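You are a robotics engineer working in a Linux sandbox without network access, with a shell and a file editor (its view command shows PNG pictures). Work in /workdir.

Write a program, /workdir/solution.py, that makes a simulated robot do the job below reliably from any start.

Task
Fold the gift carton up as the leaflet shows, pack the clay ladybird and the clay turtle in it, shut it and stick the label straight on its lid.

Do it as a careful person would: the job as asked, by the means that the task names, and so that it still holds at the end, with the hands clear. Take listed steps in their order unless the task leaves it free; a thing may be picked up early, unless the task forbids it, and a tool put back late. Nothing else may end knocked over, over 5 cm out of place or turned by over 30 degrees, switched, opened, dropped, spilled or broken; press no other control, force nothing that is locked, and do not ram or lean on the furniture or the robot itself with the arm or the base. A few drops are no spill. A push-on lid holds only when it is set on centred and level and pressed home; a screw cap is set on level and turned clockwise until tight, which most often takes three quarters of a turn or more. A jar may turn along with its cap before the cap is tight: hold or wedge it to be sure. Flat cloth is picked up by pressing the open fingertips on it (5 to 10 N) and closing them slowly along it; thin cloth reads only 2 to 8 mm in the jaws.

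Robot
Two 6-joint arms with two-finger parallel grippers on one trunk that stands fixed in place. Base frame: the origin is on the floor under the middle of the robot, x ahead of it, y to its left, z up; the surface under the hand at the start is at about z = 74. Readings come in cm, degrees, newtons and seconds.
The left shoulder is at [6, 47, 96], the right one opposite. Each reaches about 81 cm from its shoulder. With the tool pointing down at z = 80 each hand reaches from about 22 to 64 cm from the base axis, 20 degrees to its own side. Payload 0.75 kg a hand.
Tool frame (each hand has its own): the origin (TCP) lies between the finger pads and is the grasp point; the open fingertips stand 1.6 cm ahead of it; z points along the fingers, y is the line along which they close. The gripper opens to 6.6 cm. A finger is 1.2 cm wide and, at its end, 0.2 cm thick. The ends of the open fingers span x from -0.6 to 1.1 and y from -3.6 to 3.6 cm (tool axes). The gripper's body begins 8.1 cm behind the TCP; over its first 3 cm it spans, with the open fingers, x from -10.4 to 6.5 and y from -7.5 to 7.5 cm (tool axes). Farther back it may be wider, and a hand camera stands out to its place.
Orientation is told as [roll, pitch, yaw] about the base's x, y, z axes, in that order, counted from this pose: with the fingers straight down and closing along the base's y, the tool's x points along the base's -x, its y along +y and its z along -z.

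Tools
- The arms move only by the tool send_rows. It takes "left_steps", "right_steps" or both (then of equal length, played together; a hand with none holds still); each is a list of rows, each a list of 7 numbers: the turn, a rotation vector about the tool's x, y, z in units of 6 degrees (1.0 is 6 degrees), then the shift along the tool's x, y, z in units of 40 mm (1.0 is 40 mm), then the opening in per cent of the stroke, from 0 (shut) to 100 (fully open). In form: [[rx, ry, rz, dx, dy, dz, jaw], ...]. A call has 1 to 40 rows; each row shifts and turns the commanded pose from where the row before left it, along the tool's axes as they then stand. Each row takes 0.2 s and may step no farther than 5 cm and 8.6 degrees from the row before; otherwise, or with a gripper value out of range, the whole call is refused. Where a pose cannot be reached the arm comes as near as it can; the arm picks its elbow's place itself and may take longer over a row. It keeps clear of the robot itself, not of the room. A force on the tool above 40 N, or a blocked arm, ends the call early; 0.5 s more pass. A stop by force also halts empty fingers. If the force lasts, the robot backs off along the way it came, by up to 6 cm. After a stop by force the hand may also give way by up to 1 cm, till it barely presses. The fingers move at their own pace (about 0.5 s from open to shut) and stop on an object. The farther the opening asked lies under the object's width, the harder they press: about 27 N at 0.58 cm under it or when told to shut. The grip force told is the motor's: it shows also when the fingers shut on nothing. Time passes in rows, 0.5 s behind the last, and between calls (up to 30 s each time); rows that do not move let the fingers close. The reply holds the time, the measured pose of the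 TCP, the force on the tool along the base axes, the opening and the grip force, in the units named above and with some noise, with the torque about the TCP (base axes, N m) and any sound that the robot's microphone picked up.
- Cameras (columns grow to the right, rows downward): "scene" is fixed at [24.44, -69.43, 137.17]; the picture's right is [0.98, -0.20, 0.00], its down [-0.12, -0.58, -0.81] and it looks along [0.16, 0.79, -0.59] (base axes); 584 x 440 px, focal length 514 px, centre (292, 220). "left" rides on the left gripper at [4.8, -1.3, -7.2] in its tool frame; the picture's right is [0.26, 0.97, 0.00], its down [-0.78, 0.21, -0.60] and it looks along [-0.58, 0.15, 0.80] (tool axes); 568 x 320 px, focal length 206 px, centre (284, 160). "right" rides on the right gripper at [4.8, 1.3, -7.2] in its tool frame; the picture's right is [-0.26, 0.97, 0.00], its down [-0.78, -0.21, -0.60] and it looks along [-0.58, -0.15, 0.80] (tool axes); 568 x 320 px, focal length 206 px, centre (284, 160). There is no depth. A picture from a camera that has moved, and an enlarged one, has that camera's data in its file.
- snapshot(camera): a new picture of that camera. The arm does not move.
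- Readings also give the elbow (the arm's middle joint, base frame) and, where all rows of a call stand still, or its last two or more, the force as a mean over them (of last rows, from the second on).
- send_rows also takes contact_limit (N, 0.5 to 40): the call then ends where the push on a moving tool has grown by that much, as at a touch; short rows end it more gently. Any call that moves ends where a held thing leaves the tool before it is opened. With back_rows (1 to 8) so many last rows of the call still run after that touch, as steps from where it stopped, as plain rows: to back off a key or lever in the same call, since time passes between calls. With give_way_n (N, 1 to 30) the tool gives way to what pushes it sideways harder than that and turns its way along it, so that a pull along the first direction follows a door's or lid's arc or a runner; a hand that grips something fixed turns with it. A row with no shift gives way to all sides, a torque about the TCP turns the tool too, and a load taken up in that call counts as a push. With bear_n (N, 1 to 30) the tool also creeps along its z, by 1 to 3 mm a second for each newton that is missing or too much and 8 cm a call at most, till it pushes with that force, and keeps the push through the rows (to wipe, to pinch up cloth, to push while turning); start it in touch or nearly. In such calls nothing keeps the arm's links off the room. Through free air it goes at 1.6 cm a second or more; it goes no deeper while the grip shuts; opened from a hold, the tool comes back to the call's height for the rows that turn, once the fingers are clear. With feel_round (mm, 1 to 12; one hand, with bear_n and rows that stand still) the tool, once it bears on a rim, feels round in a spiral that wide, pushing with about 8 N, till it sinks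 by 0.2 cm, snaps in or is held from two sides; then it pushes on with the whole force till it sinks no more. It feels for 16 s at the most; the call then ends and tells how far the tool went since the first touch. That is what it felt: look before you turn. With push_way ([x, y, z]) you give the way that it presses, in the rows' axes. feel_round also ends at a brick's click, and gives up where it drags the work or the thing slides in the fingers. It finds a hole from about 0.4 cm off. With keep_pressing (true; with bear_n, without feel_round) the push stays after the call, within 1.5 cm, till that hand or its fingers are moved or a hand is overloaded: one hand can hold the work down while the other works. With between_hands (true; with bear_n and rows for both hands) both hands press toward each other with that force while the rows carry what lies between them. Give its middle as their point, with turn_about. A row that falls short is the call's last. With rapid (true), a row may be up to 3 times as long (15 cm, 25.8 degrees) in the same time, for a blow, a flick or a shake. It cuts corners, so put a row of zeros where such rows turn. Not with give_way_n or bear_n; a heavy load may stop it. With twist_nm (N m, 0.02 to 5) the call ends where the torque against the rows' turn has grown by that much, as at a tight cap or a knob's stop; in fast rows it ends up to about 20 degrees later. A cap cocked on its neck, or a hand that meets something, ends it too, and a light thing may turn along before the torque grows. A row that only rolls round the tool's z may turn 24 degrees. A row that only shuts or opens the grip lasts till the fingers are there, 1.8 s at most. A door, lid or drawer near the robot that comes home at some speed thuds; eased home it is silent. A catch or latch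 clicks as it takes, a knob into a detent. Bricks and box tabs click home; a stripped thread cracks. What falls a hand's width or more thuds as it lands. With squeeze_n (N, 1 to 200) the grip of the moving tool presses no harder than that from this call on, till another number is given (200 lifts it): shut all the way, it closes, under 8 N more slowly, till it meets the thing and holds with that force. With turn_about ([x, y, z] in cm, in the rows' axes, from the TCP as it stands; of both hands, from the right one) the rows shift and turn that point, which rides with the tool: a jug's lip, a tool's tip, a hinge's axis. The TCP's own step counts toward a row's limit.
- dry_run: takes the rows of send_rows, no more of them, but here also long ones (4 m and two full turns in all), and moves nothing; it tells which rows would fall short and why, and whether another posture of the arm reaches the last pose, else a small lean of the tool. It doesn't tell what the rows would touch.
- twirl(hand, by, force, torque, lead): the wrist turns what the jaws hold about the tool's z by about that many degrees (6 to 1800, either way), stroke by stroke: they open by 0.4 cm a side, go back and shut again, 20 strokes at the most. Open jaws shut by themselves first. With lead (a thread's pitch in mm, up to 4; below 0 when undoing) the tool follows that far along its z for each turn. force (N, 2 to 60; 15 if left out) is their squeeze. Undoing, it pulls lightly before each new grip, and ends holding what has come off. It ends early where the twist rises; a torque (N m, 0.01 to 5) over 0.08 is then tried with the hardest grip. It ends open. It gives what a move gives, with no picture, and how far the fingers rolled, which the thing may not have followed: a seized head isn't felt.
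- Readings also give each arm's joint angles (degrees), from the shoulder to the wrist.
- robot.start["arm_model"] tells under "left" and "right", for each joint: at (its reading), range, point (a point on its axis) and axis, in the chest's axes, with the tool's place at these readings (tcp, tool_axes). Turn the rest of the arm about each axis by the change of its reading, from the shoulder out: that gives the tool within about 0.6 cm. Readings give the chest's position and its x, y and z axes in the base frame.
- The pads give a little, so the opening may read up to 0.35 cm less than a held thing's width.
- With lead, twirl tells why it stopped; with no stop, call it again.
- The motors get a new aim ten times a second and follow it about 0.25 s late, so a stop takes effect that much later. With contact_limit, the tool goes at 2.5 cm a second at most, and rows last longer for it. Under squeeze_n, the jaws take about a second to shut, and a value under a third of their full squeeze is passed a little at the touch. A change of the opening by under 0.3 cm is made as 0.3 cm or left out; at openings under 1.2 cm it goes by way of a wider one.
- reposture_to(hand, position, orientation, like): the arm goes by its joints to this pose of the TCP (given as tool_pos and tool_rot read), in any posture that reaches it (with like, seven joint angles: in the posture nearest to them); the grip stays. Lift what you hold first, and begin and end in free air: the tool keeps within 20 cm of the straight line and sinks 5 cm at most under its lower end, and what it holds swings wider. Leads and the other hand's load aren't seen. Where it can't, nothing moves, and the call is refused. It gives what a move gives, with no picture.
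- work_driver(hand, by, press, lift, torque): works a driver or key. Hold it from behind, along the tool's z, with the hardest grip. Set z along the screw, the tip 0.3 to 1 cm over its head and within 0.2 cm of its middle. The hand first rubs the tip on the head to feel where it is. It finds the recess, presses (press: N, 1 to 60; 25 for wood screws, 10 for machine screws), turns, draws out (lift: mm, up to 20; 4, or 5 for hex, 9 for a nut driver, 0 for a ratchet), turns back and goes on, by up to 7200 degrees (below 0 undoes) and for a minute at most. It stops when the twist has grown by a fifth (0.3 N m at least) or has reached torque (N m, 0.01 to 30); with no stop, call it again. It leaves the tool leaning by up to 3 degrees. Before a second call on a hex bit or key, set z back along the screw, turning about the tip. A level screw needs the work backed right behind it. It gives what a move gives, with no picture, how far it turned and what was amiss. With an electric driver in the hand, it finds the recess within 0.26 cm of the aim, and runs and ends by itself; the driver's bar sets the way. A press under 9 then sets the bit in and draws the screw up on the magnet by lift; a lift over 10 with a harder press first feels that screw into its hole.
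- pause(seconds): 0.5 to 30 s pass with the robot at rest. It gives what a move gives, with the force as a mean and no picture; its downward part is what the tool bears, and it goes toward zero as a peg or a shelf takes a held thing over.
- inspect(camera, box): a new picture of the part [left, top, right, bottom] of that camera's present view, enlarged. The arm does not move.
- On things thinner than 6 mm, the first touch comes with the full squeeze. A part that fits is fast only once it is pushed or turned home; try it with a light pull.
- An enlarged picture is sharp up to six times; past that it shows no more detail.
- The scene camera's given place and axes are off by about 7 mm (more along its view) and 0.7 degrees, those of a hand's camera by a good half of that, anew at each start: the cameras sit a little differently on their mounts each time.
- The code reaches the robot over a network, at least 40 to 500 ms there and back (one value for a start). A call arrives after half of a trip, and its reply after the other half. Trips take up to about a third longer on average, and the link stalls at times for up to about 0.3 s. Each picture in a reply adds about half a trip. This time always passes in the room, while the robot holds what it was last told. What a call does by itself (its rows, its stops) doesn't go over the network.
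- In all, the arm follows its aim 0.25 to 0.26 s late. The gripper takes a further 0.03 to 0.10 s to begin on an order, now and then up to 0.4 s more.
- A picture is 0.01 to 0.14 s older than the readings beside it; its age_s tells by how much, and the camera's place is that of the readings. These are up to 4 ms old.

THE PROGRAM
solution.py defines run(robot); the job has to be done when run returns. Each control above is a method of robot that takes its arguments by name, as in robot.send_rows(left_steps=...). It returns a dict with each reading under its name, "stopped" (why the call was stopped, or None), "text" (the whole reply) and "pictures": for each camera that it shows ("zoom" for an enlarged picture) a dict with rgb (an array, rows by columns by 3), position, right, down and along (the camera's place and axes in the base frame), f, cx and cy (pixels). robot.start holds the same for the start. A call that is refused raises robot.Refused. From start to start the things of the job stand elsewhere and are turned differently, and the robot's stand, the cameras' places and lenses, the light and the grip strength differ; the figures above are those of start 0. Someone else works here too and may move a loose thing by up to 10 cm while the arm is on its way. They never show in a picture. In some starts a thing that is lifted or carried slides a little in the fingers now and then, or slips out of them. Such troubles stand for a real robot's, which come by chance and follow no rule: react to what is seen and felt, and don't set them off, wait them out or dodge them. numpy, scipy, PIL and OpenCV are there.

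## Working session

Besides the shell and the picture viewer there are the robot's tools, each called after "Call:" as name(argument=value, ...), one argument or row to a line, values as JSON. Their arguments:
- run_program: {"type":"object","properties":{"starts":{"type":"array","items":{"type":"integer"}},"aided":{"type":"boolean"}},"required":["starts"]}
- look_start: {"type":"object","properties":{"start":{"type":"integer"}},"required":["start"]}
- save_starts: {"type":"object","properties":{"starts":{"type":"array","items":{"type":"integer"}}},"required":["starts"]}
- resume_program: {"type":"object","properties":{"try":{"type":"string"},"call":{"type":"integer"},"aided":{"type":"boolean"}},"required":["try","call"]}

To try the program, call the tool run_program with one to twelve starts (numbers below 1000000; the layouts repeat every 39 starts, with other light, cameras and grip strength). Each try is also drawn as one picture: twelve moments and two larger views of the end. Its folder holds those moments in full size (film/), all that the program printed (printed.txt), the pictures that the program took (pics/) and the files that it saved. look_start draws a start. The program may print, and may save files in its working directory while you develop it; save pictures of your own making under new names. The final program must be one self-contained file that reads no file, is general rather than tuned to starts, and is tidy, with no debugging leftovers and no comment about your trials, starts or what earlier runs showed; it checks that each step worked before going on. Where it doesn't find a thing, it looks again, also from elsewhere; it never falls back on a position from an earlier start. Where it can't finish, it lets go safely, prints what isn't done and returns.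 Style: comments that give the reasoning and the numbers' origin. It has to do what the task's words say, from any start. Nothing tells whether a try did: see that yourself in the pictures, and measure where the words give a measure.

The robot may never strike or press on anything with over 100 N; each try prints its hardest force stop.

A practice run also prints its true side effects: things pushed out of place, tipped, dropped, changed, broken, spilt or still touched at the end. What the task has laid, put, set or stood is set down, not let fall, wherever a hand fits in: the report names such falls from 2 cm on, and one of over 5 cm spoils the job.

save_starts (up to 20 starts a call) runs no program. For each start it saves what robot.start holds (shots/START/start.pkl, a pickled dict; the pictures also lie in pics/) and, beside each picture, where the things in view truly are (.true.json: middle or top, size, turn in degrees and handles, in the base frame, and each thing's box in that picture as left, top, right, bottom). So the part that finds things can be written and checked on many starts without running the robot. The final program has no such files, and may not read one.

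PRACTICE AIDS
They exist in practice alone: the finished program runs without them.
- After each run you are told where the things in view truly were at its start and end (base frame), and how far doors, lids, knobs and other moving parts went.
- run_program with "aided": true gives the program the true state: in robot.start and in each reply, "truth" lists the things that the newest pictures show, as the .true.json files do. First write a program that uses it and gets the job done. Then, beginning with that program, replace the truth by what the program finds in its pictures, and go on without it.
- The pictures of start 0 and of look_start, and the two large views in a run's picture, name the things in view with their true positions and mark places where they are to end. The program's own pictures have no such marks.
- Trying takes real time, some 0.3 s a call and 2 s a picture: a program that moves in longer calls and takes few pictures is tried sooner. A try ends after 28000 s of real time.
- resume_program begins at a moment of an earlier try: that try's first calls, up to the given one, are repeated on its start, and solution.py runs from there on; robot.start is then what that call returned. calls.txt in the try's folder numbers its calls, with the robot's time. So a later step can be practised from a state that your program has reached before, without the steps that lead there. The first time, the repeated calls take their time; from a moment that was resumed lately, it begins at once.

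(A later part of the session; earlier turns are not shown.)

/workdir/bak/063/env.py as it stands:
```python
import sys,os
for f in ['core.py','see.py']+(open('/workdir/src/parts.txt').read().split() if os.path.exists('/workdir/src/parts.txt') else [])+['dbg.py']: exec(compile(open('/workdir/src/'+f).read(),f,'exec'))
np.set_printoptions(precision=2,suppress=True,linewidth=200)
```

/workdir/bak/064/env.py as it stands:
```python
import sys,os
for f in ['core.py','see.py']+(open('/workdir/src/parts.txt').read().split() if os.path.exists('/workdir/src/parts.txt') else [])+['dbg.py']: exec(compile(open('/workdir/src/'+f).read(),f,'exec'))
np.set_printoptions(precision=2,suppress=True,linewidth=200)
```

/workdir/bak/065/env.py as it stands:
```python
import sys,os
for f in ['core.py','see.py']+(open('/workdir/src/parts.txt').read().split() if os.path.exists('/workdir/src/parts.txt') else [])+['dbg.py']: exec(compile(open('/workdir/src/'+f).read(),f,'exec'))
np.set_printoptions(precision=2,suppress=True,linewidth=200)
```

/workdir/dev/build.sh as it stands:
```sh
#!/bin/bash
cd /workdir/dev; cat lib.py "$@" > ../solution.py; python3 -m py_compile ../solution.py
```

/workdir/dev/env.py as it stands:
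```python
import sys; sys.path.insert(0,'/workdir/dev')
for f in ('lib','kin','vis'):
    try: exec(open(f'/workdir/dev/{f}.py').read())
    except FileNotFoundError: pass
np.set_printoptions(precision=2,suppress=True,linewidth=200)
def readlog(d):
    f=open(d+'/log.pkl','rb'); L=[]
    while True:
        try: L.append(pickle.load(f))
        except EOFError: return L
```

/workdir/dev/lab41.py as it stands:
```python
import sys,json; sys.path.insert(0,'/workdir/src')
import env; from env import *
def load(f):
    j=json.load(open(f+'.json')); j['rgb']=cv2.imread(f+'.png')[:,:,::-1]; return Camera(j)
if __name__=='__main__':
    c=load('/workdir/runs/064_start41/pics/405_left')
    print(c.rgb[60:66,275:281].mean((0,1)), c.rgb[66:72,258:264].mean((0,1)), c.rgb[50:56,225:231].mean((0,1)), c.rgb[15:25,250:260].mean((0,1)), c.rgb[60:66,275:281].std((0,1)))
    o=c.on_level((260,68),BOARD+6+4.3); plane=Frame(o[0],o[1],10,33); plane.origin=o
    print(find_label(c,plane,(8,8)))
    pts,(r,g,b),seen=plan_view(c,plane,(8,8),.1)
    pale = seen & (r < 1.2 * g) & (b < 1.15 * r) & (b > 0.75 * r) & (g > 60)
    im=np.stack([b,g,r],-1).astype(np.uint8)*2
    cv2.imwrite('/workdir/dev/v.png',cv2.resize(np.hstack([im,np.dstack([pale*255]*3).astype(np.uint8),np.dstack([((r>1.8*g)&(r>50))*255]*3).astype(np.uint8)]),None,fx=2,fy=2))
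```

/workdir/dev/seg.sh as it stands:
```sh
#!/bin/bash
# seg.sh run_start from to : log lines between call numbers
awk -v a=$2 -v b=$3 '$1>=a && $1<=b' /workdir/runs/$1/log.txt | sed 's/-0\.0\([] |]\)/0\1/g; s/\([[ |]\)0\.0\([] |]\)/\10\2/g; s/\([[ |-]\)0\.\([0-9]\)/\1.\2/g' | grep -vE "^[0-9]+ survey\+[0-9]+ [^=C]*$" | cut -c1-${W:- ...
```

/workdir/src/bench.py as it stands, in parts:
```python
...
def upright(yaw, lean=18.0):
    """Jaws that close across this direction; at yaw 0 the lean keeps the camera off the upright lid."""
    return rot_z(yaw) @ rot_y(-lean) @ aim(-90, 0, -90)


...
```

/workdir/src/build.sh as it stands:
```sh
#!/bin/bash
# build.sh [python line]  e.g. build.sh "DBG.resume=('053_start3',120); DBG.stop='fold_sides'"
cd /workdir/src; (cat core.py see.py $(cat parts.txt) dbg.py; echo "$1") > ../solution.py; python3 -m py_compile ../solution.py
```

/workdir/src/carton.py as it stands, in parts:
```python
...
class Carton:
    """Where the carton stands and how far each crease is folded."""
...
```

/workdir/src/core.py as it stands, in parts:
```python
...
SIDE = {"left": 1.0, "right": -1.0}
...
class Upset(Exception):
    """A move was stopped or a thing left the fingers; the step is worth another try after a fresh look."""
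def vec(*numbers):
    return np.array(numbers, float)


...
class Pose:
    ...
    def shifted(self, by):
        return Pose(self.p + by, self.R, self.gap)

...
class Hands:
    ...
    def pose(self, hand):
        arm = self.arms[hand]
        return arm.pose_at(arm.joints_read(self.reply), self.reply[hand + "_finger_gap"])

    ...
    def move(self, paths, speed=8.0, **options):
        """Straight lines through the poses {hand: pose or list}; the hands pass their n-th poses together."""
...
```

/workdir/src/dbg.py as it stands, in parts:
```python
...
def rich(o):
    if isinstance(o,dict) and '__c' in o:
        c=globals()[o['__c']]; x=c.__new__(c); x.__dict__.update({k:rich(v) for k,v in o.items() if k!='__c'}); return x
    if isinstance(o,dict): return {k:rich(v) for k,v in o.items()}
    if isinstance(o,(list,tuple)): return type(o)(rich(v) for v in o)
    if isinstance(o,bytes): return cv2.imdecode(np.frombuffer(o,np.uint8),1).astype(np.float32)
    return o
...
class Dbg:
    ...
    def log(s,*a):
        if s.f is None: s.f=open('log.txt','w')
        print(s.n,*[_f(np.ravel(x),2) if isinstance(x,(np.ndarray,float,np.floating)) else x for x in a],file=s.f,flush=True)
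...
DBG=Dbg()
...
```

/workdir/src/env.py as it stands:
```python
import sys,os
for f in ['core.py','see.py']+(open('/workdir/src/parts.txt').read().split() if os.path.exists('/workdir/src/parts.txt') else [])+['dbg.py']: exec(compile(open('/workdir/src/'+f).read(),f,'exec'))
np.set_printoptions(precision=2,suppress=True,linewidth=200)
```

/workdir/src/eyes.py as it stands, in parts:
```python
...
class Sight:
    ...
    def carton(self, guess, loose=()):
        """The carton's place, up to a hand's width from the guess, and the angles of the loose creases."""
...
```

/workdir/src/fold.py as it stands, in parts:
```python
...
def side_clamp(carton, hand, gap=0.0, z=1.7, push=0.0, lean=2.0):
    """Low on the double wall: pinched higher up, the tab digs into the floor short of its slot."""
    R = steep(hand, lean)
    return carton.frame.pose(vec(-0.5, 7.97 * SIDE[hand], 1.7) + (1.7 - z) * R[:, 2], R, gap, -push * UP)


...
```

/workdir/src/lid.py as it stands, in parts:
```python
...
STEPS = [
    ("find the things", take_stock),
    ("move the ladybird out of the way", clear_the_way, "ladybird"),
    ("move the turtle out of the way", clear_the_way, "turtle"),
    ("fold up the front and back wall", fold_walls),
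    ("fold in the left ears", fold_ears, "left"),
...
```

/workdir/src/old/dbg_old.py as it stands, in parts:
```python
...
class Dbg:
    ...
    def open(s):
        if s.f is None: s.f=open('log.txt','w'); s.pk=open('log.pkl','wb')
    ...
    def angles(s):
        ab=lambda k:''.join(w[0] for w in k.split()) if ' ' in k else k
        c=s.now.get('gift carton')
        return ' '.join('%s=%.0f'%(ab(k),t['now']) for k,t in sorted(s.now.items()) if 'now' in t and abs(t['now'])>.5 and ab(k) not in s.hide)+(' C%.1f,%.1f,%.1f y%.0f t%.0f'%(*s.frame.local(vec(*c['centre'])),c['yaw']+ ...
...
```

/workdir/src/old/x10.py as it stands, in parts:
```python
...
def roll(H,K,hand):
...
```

View /workdir/runs/065_start72/film.png

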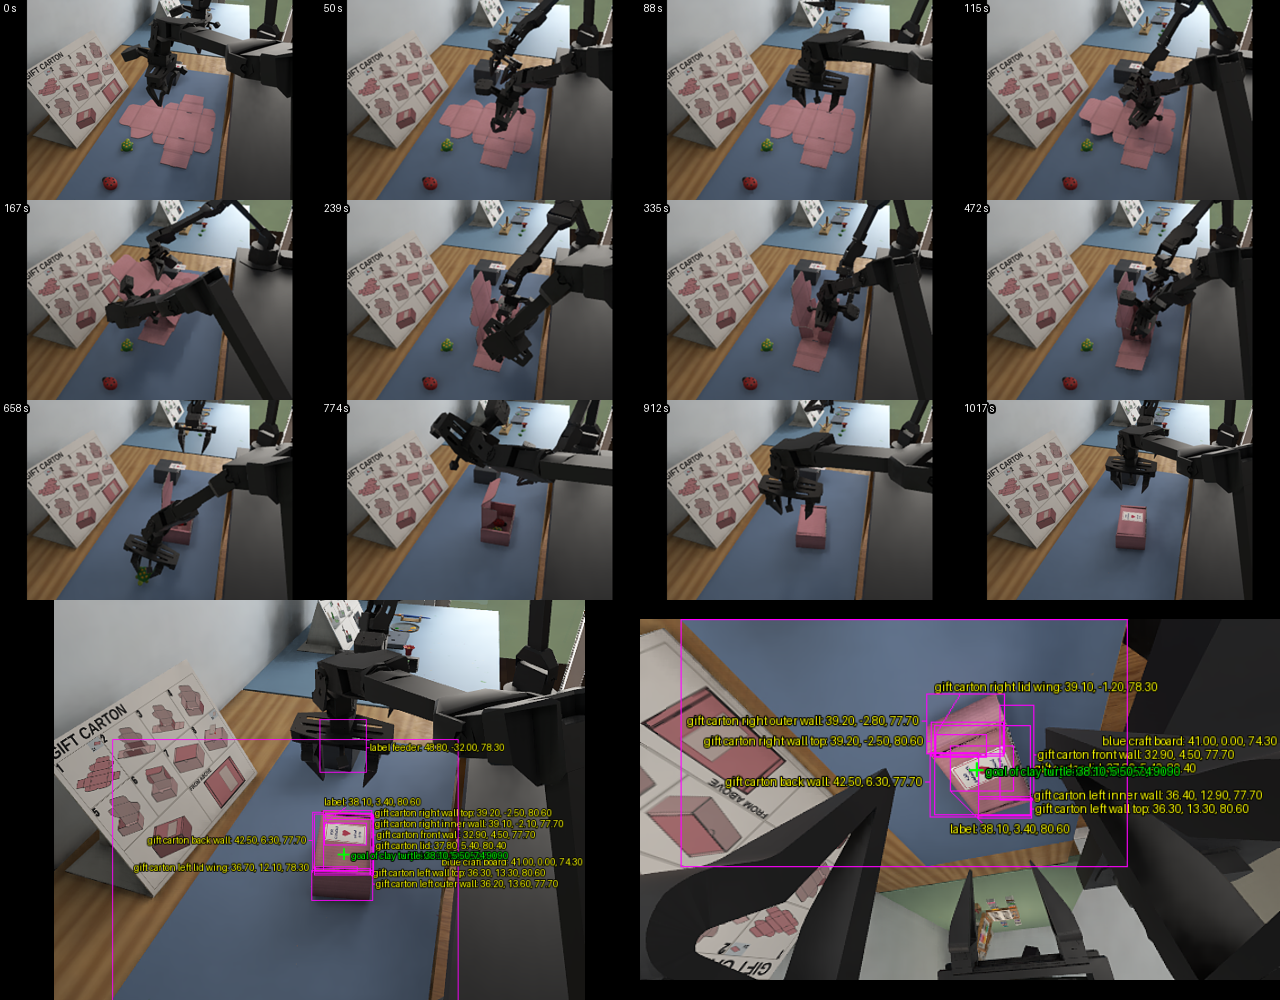

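```bash
cd /workdir; python3 - <<'E'
import sys,glob; sys.path.insert(0,'/workdir/dev')
from lab41 import *
f=sorted(glob.glob('/workdir/runs/065_start72/my/label_*.pkl'))[-1]; d=rich(pickle.load(open(f,'rb')))
for k in ('label','lid','leaflet','clay turtle','inside'): print(k,{a:b for a,b in d['alltruth'].get(k,{}).items() if a!='box'})
ims=[]
for R in ('065_start72','065_start41','065_start60'):
    fs=sorted(glob.glob('/workdir/runs/%s/film/*'%R)); im=cv2.imread(fs[-1]); print(len(fs),fs[-1],im.shape); ims.append(im)
E
ls dev/*leaf* 2>/dev/null
```

```text
label {'name': 'label', 'centre': [38.1, 3.4, 80.6], 'size': [5.0, 7.5, 0.0], 'yaw': -79.0, 'tilt': 3, 'foot_top_z': [80.4, 80.8]}
lid {'name': 'gift carton lid', 'centre': [37.8, 5.4, 80.4], 'moves': 'turns', 'axis': [0.18, -0.98, 0.0], 'pivot': [42.4, 6.3, 80.6], 'now': 91.5, 'shut_open': [90.0, 0.0]}
leaflet {}
clay turtle {'name': 'clay turtle', 'centre': [38.2, 8.0, 75.8], 'size': [5.8, 4.2, 1.8], 'yaw': 8.0, 'tilt': 0, 'foot_top_z': [74.9, 76.7]}
inside {'name': 'gift carton inside', 'top': [38.1, 5.5, 74.9], 'size': [12.2, 7.1], 'yaw': -80.0}
12 /workdir/runs/065_start72/film/11_1017s.png (400, 640, 3)
12 /workdir/runs/065_start41/film/11_963s.png (400, 640, 3)
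12 /workdir/runs/065_start60/film/11_912s.png (400, 640, 3)
```

```bash
cd /workdir; ls runs | head -12 | tr '\n' ' '; ls dev/*.png | tr '\n' ' '; ls runs/001*/pics runs/002*/pics | head -30 | tr '\n' ' '; grep -l -i "FROM ABOVE\|leaflet" dev/*.py src/old/*.py | head
```

```text
003_start8 004_start8 005_start8 006_start14 007_start22 007_start3 008_start3 009_start3 010_start3 011_start3 012_start3 013_start3 dev/m0.png dev/m1.png dev/m2.png dev/m3.png dev/v.png ls: cannot access 'runs/001*/pics': No such file or directory
ls: cannot access 'runs/002*/pics': No such file or directory
```

```bash
cd /workdir; ls runs/003_start8/pics | grep png | tr '\n' ' '; ls runs/*/pics/*zoom*.png 2>/dev/null | head -20 | tr '\n' ' '; ls start0/pics shots/0 shots/0/pics| tr '\n' ' '; python3 - <<'E'
import glob,cv2,numpy as np
ims=[]
for R in ('065_start72','065_start41','065_start60','065_start63'):
    f=sorted(glob.glob('/workdir/runs/%s/pics/*_right.png'%R))[-1]; im=cv2.imread(f); ims.append(cv2.resize(im[0:220,0:240],None,fx=1.8,fy=1.8,interpolation=cv2.INTER_CUBIC))
cv2.imwrite('/workdir/dev/v.png',np.hstack(ims))
E
```

```text
000_left.png 000_right.png 000_scene.png 001_zoom.png 002_zoom.png 003_zoom.png 004_zoom.png 005_zoom.png 006_zoom.png 007_zoom.png 008_zoom.png 009_zoom.png runs/003_start8/pics/001_zoom.png runs/003_start8/pics/002_zoom.png runs/003_start8/pics/003_zoom.png runs/003_start8/pics/004_zoom.png runs/003_start8/pics/005_zoom.png runs/003_start8/pics/006_zoom.png runs/003_start8/pics/007_zoom.png runs/003_start8/pics/008_zoom.png runs/003_start8/pics/009_zoom.png runs/005_start8/pics/002_zoom.png runs/005_start8/pics/003_zoom.png runs/005_start8/pics/007_zoom.png runs/005_start8/pics/008_zoom.png runs/005_start8/pics/012_zoom.png runs/005_start8/pics/013_zoom.png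 runs/009_start3/pics/055_zoom.png runs/009_start3/pics/057_zoom.png runs/009_start3/pics/065_zoom.png runs/033_start3/pics/210_zoom.png runs/033_start3/pics/218_zoom.png shots/0: pics start.pkl  shots/0/pics: 000_left.json 000_left.png 000_left.true.json 000_right.json 000_right.png 000_right.true.json 000_scene.json 000_scene.png 000_scene.true.json  start0/pics: 000_left.json 000_left.png 000_right.json 000_right.png 000_scene.json 000_scene.png 
```

View /workdir/dev/v.png

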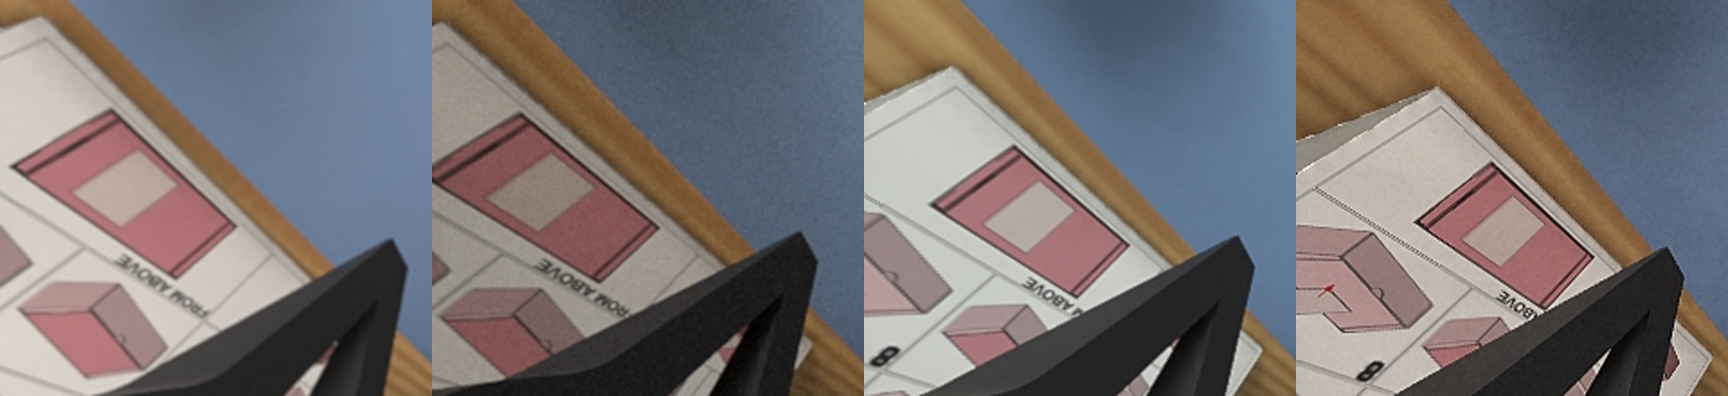

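```bash
cd /workdir; python3 - <<'E'
import glob,cv2,numpy as np
from scipy import ndimage
out=[]
for R in sorted(glob.glob('/workdir/runs/06[2-5]*')):
    for f in sorted(glob.glob(R+'/pics/*_right.png'))[::-1][:12]:
        im=cv2.GaussianBlur(cv2.imread(f).astype(np.float32),(0,0),.7); b,g,r=np.moveaxis(im,-1,0)
        m=(r>1.4*g)&(b>.9*g); L,n=ndimage.label(ndimage.binary_closing(m,iterations=3)); got=None
        for i in range(1,n+1):
            c=L==i; ys,xs=np.nonzero(c)
            if len(xs)<1200 or xs.mean()>230 or xs.min()<5: continue
            h=ndimage.binary_fill_holes(c)&~c
            if h.sum()<400: continue
            hull=cv2.convexHull(np.c_[xs,ys].astype(np.int32)); q=cv2.approxPolyDP(hull,4,True)[:,0].astype(np.float32)
            if len(q)!=4: continue
            q=np.roll(q,-np.argmin(q[:,0]),0)
            H=cv2.getPerspectiveTransform(q,np.float32([(5,-8.45),(-5,-8.45),(-5,8.45),(5,8.45)]))
            P=cv2.perspectiveTransform(np.argwhere(h)[None,:,::-1].astype(np.float32),H)[0]; lo,hi=np.percentile(P,[1,99],axis=0); got=((lo+hi)/2).round(1)
        if got is not None: out.append('%s %s'%(R.split('start')[1],got)); break
print('; '.join(out))
E
```

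```text
22 [-0.2  1.1]; 29 [-0.1 -2.1]; 1 [-0.2 -1. ]; 13 [-0.  -2.2]; 17 [-0.3  0.1]; 31 [ 0. -2.]; 45 [ 0.1 -1.6]; 46 [ 0.1 -1.9]; 49 [ 0.  -1.7]; 53 [ 0.1 -2. ]; 55 [ 0.1 -1.8]; 41 [-0. -2.]; 58 [ 0.  -2.2]; 60 [-0.2 -1.7]; 62 [ 0.1 -1.8]; 63 [-0.  -1.9]; 65 [ 0.1 -1.8]; 72 [-0.1 -2.1]
```

```bash
cd /workdir; python3 - <<'E'
import glob,cv2,numpy as np
ims=[]
for R in ('062_start22','063_start1','063_start17','063_start4'):
    f=sorted(glob.glob('/workdir/runs/%s/pics/*_right.png'%R))[-1]; im=cv2.imread(f); ims.append(cv2.resize(im[0:260,0:240],None,fx=1.4,fy=1.4,interpolation=cv2.INTER_CUBIC))
cv2.imwrite('/workdir/dev/v.png',np.hstack(ims))
E
```

```text
(no output)
```

View /workdir/dev/v.png

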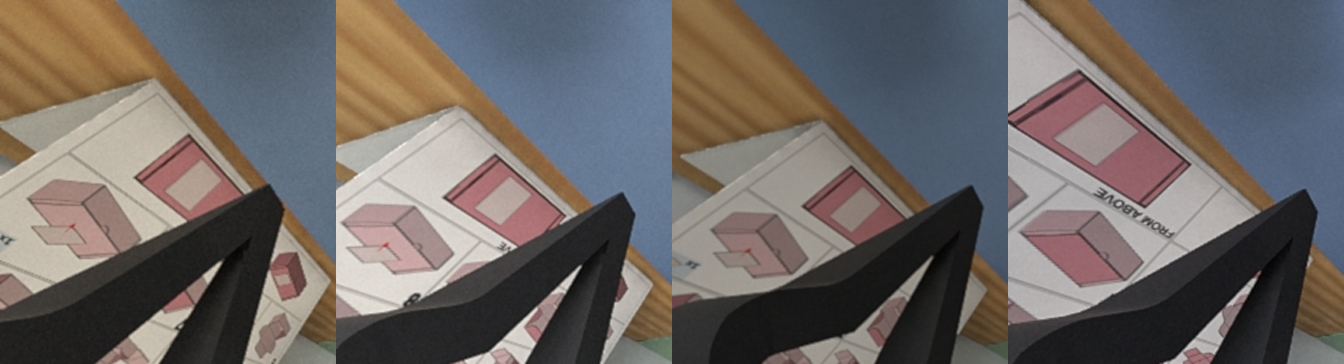

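```bash
cd /workdir; dev/seg.sh 065_start58 188 204; echo; dev/seg.sh 065_start41 204 212; echo; dev/seg.sh 065_start47 210 224; echo; dev/seg.sh 065_start71 312 322
```

```text
188 roll_side+11 l[-.9 20.5 10.2|-.1 .1 0|g0.00] 
190 roll_side+12 l[-.6 6.4 6.1|.1 0 .3|g6.27] lbe=94 liw=11 low=90 lwt=77 C[35.4 0 74.9 1.0 1.0]
191 roll_side+16 l[-.3 6.8 2.4|.2 0 .4|g3.53] lfe=96 liw=45 lwt=99 C[35.4 0 74.7 1.0 0]
192 !! stopped in row 3 (left hand): the held thing left the tool; the commanded pose is now the measured one
193 !! REFUSED reposture_to it found no way there; nothing moved
194 !! REFUSED reposture_to it found no way there; nothing moved
195 roll_side+19 l[-.4 8.1 1.4|.1 0 -.2|g0.90] lbe=90 lfe=90 liw=109 lwt=71 riw=95 C[35.4 0 74.9 1.0 1.0]
196 roll_side+20 l[-.5 8.2 1.4|0 .1 -.3|g0.87] 
197 latch_side+3 l[-.6 8.2 1.3|-.1 .2 -.2|g0.84] liw=105 lwt=75
198 latch_side+4 l[-.5 8.2 1.2|-.1 .2 -.3|g0.92] 
199 !! heard: click
199 latch_side+5 l[-.3 8.2 .6|0 .2 0|g0.95] liw=100 lwt=81 C[35.3 .1 74.7 2.0 0]
200 latch_side+6 l[-.1 7.9 .5|.1 0 -.1|g2.04] rwt=87 C[35.3 .1 74.9 2.0 1.0]
201 latch_side+7 l[-2.0 8.1 8.4|0 -.1 0|g4.03] riw=93
202 press_rim+5 l[-1.5 7.7 8.6|0 -.1 .1|g0.00] 
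203 press_rim+6 l[-1.4 7.9 8.8|.1 .1 -.2|g0.00] liw=84 lwt=95 riw=91 rwt=90
204 let_go+9 l[-2.8 13.1 23.5|-.1 0 -.3|g0.00] 

204 roll_side+12 l[-.6 6.3 5.9|.1 -.1 .1|g6.27] lbe=94 liw=12 low=90 lwt=76 rwt=89 C[35.7 .6 74.8 0 .0]
205 roll_side+16 l[-.1 7.0 2.2|.4 .2 .1|g3.53] lfe=94 liw=49 lwt=98
206 !! stopped in row 10 (left hand): the held thing left the tool; the commanded pose is now the measured one
209 roll_side+19 l[-.5 8.1 1.6|0 .0 -.1|g0.91] lbe=90 lfe=90 liw=109 lwt=71 riw=91
210 roll_side+20 l[-.5 8.1 1.6|0 .0 0|g0.91] 
211 latch_side+3 l[-.5 8.2 1.4|0 .2 -.1|g0.84] liw=106 lwt=75
212 latch_side+4 l[-.5 8.2 1.4|0 .2 -.1|g0.91] 

210 view_of+9 l[17.9 21.9 14.9|.3 .1 .2|g6.60] 
211 >> ladybird 54.0 28.4 154.2 True true 53.0 28.3 75.5 159.0
212 pick_up+5 l[17.9 20.2 7.3|-.1 -.1 -.1|g6.60] 
213 >> ladybird 54.0 28.3 156.3 True true 53.0 28.3 75.5 159.0
214 pick_up+10 l[17.9 20.2 3.3|-.2 0 -.1|g6.60] 
215 pick_up+10 l[18.1 20.2 3.4|0 -.1 0|g6.60] 
216 pick_up+11 l[18.1 20.2 .5|0 -.1 .1|g6.60] 
217 pick_up+12 l[17.8 20.2 .1|-.2 0 -.3|g0.00] 
217 ## Upset pick_up+13 the jaws missed the ladybird
218 let_go+9 l[19.1 23.5 15.6|-.2 -.1 .3|g0.00] 
221 >> fit .1s 35.9 8.1 -.4 moved 0 0 -.3 err .82 .14 -.43 mis .017 lid -1/-1
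222 view_of+9 l[17.5 21.8 14.9|0 0 .2|g6.60] 
223 >> ladybird None False true 43.8 29.3 75.5 151.0
224 >> ladybird 43.2 29.1 51.9 True true 43.8 29.3 75.5 151.0

313 shut_lid+36 l[-.6 -.2 9.4|.1 -.2 1.1|g5.41] lid=42 tf=115
315 !! stopped in row 2 (left hand): the held thing left the tool; the commanded pose is now the measured one
318 shut_lid+36 l[-.7 -.4 9.2|0 -.6 1.5|g5.31] lid=45 C[39.3 4.6 74.7 11.0 0]
319 shut_lid+36 l[-1.1 -.4 8.0|0 -.8 1.4|g5.34] lid=56
320 shut_lid+36 l[-1.4 0 7.0|0 -.7 1.1|g5.34] lid=69 tf=112 C[39.5 4.9 74.7 10.0 0]
321 shut_lid+36 l[-1.7 .1 6.1|0 -.6 .6|g5.63] lid=82 tf=97 C[39.7 5.1 74.7 10.0 0]
322 shut_lid+39 l[-2.6 .5 6.2|.2 .5 -.6|g6.59]  C[39.2 5.3 74.7 11.0 0]
```

```bash
cd /workdir/src; cat > /tmp/sab.py <<'E'
_S=int(re.search(r'start(\d+)',os.getcwd())[1]) if 'start' in os.getcwd() else 0
_once=set()
def _first(k):
    if k in _once: return False
    _once.add(k); DBG.log('## FAULT',k); return True
if _S in (73,74,75,76):
    _sd=set_down
    def set_down(bench,name,pose,width):
        if name==('ladybird' if _S%2 else 'turtle') and bench.carton.angles['back']>25 and _first('drop'):
            F=bench.carton.frame
            _sd(bench,name,F.pose((-1.2,0 if _S%2 else 3.6,.9),upright(25 if _S>74 else -15)),width); raise Upset('slipped')
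        _sd(bench,name,pose,width)
    _sl=shut_lid
    def shut_lid(bench):
        o=Carton.folded
        if _first('tuck'):
            def fo(K,a):
                return o(K,{**a,'tuck':min(a['tuck'],90)} if 'tuck' in a and 'lid' in a and sys._getframe(1).f_code.co_name in('straddle','shut_lid') else a)
            Carton.folded=fo
        try: _sl(bench)
        finally: Carton.folded=o
    STEPS[:]=[(s[0],shut_lid) if s[1] is _sl else s for s in STEPS]
else:
    _ls=latch_side
    def latch_side(bench,hand):
        if hand==('left' if _S in(77,42,39) else 'right') and _first('latch'):
            s=SIDE[hand]; c=bench.carton
            bench.hands.move({hand:[side_clamp(c,hand,1,z=3),side_clamp(c,hand,1,z=4.5),side_clamp(c,hand,5,z=5).shifted(vec(0,3*s,0)),side_clamp(c,hand,6,z=10).shifted(vec(0,3*s,0))]})
        else: _ls(bench,hand)
    _fl=find_label
    def find_label(c,plane,reach):
        return None if reach==(8,8) and _first('label') else _fl(c,plane,reach)
E
./build.sh "$(cat /tmp/sab.py)"; cp /tmp/sab.py ../dev/sab.py
```

```text
(no output)
```

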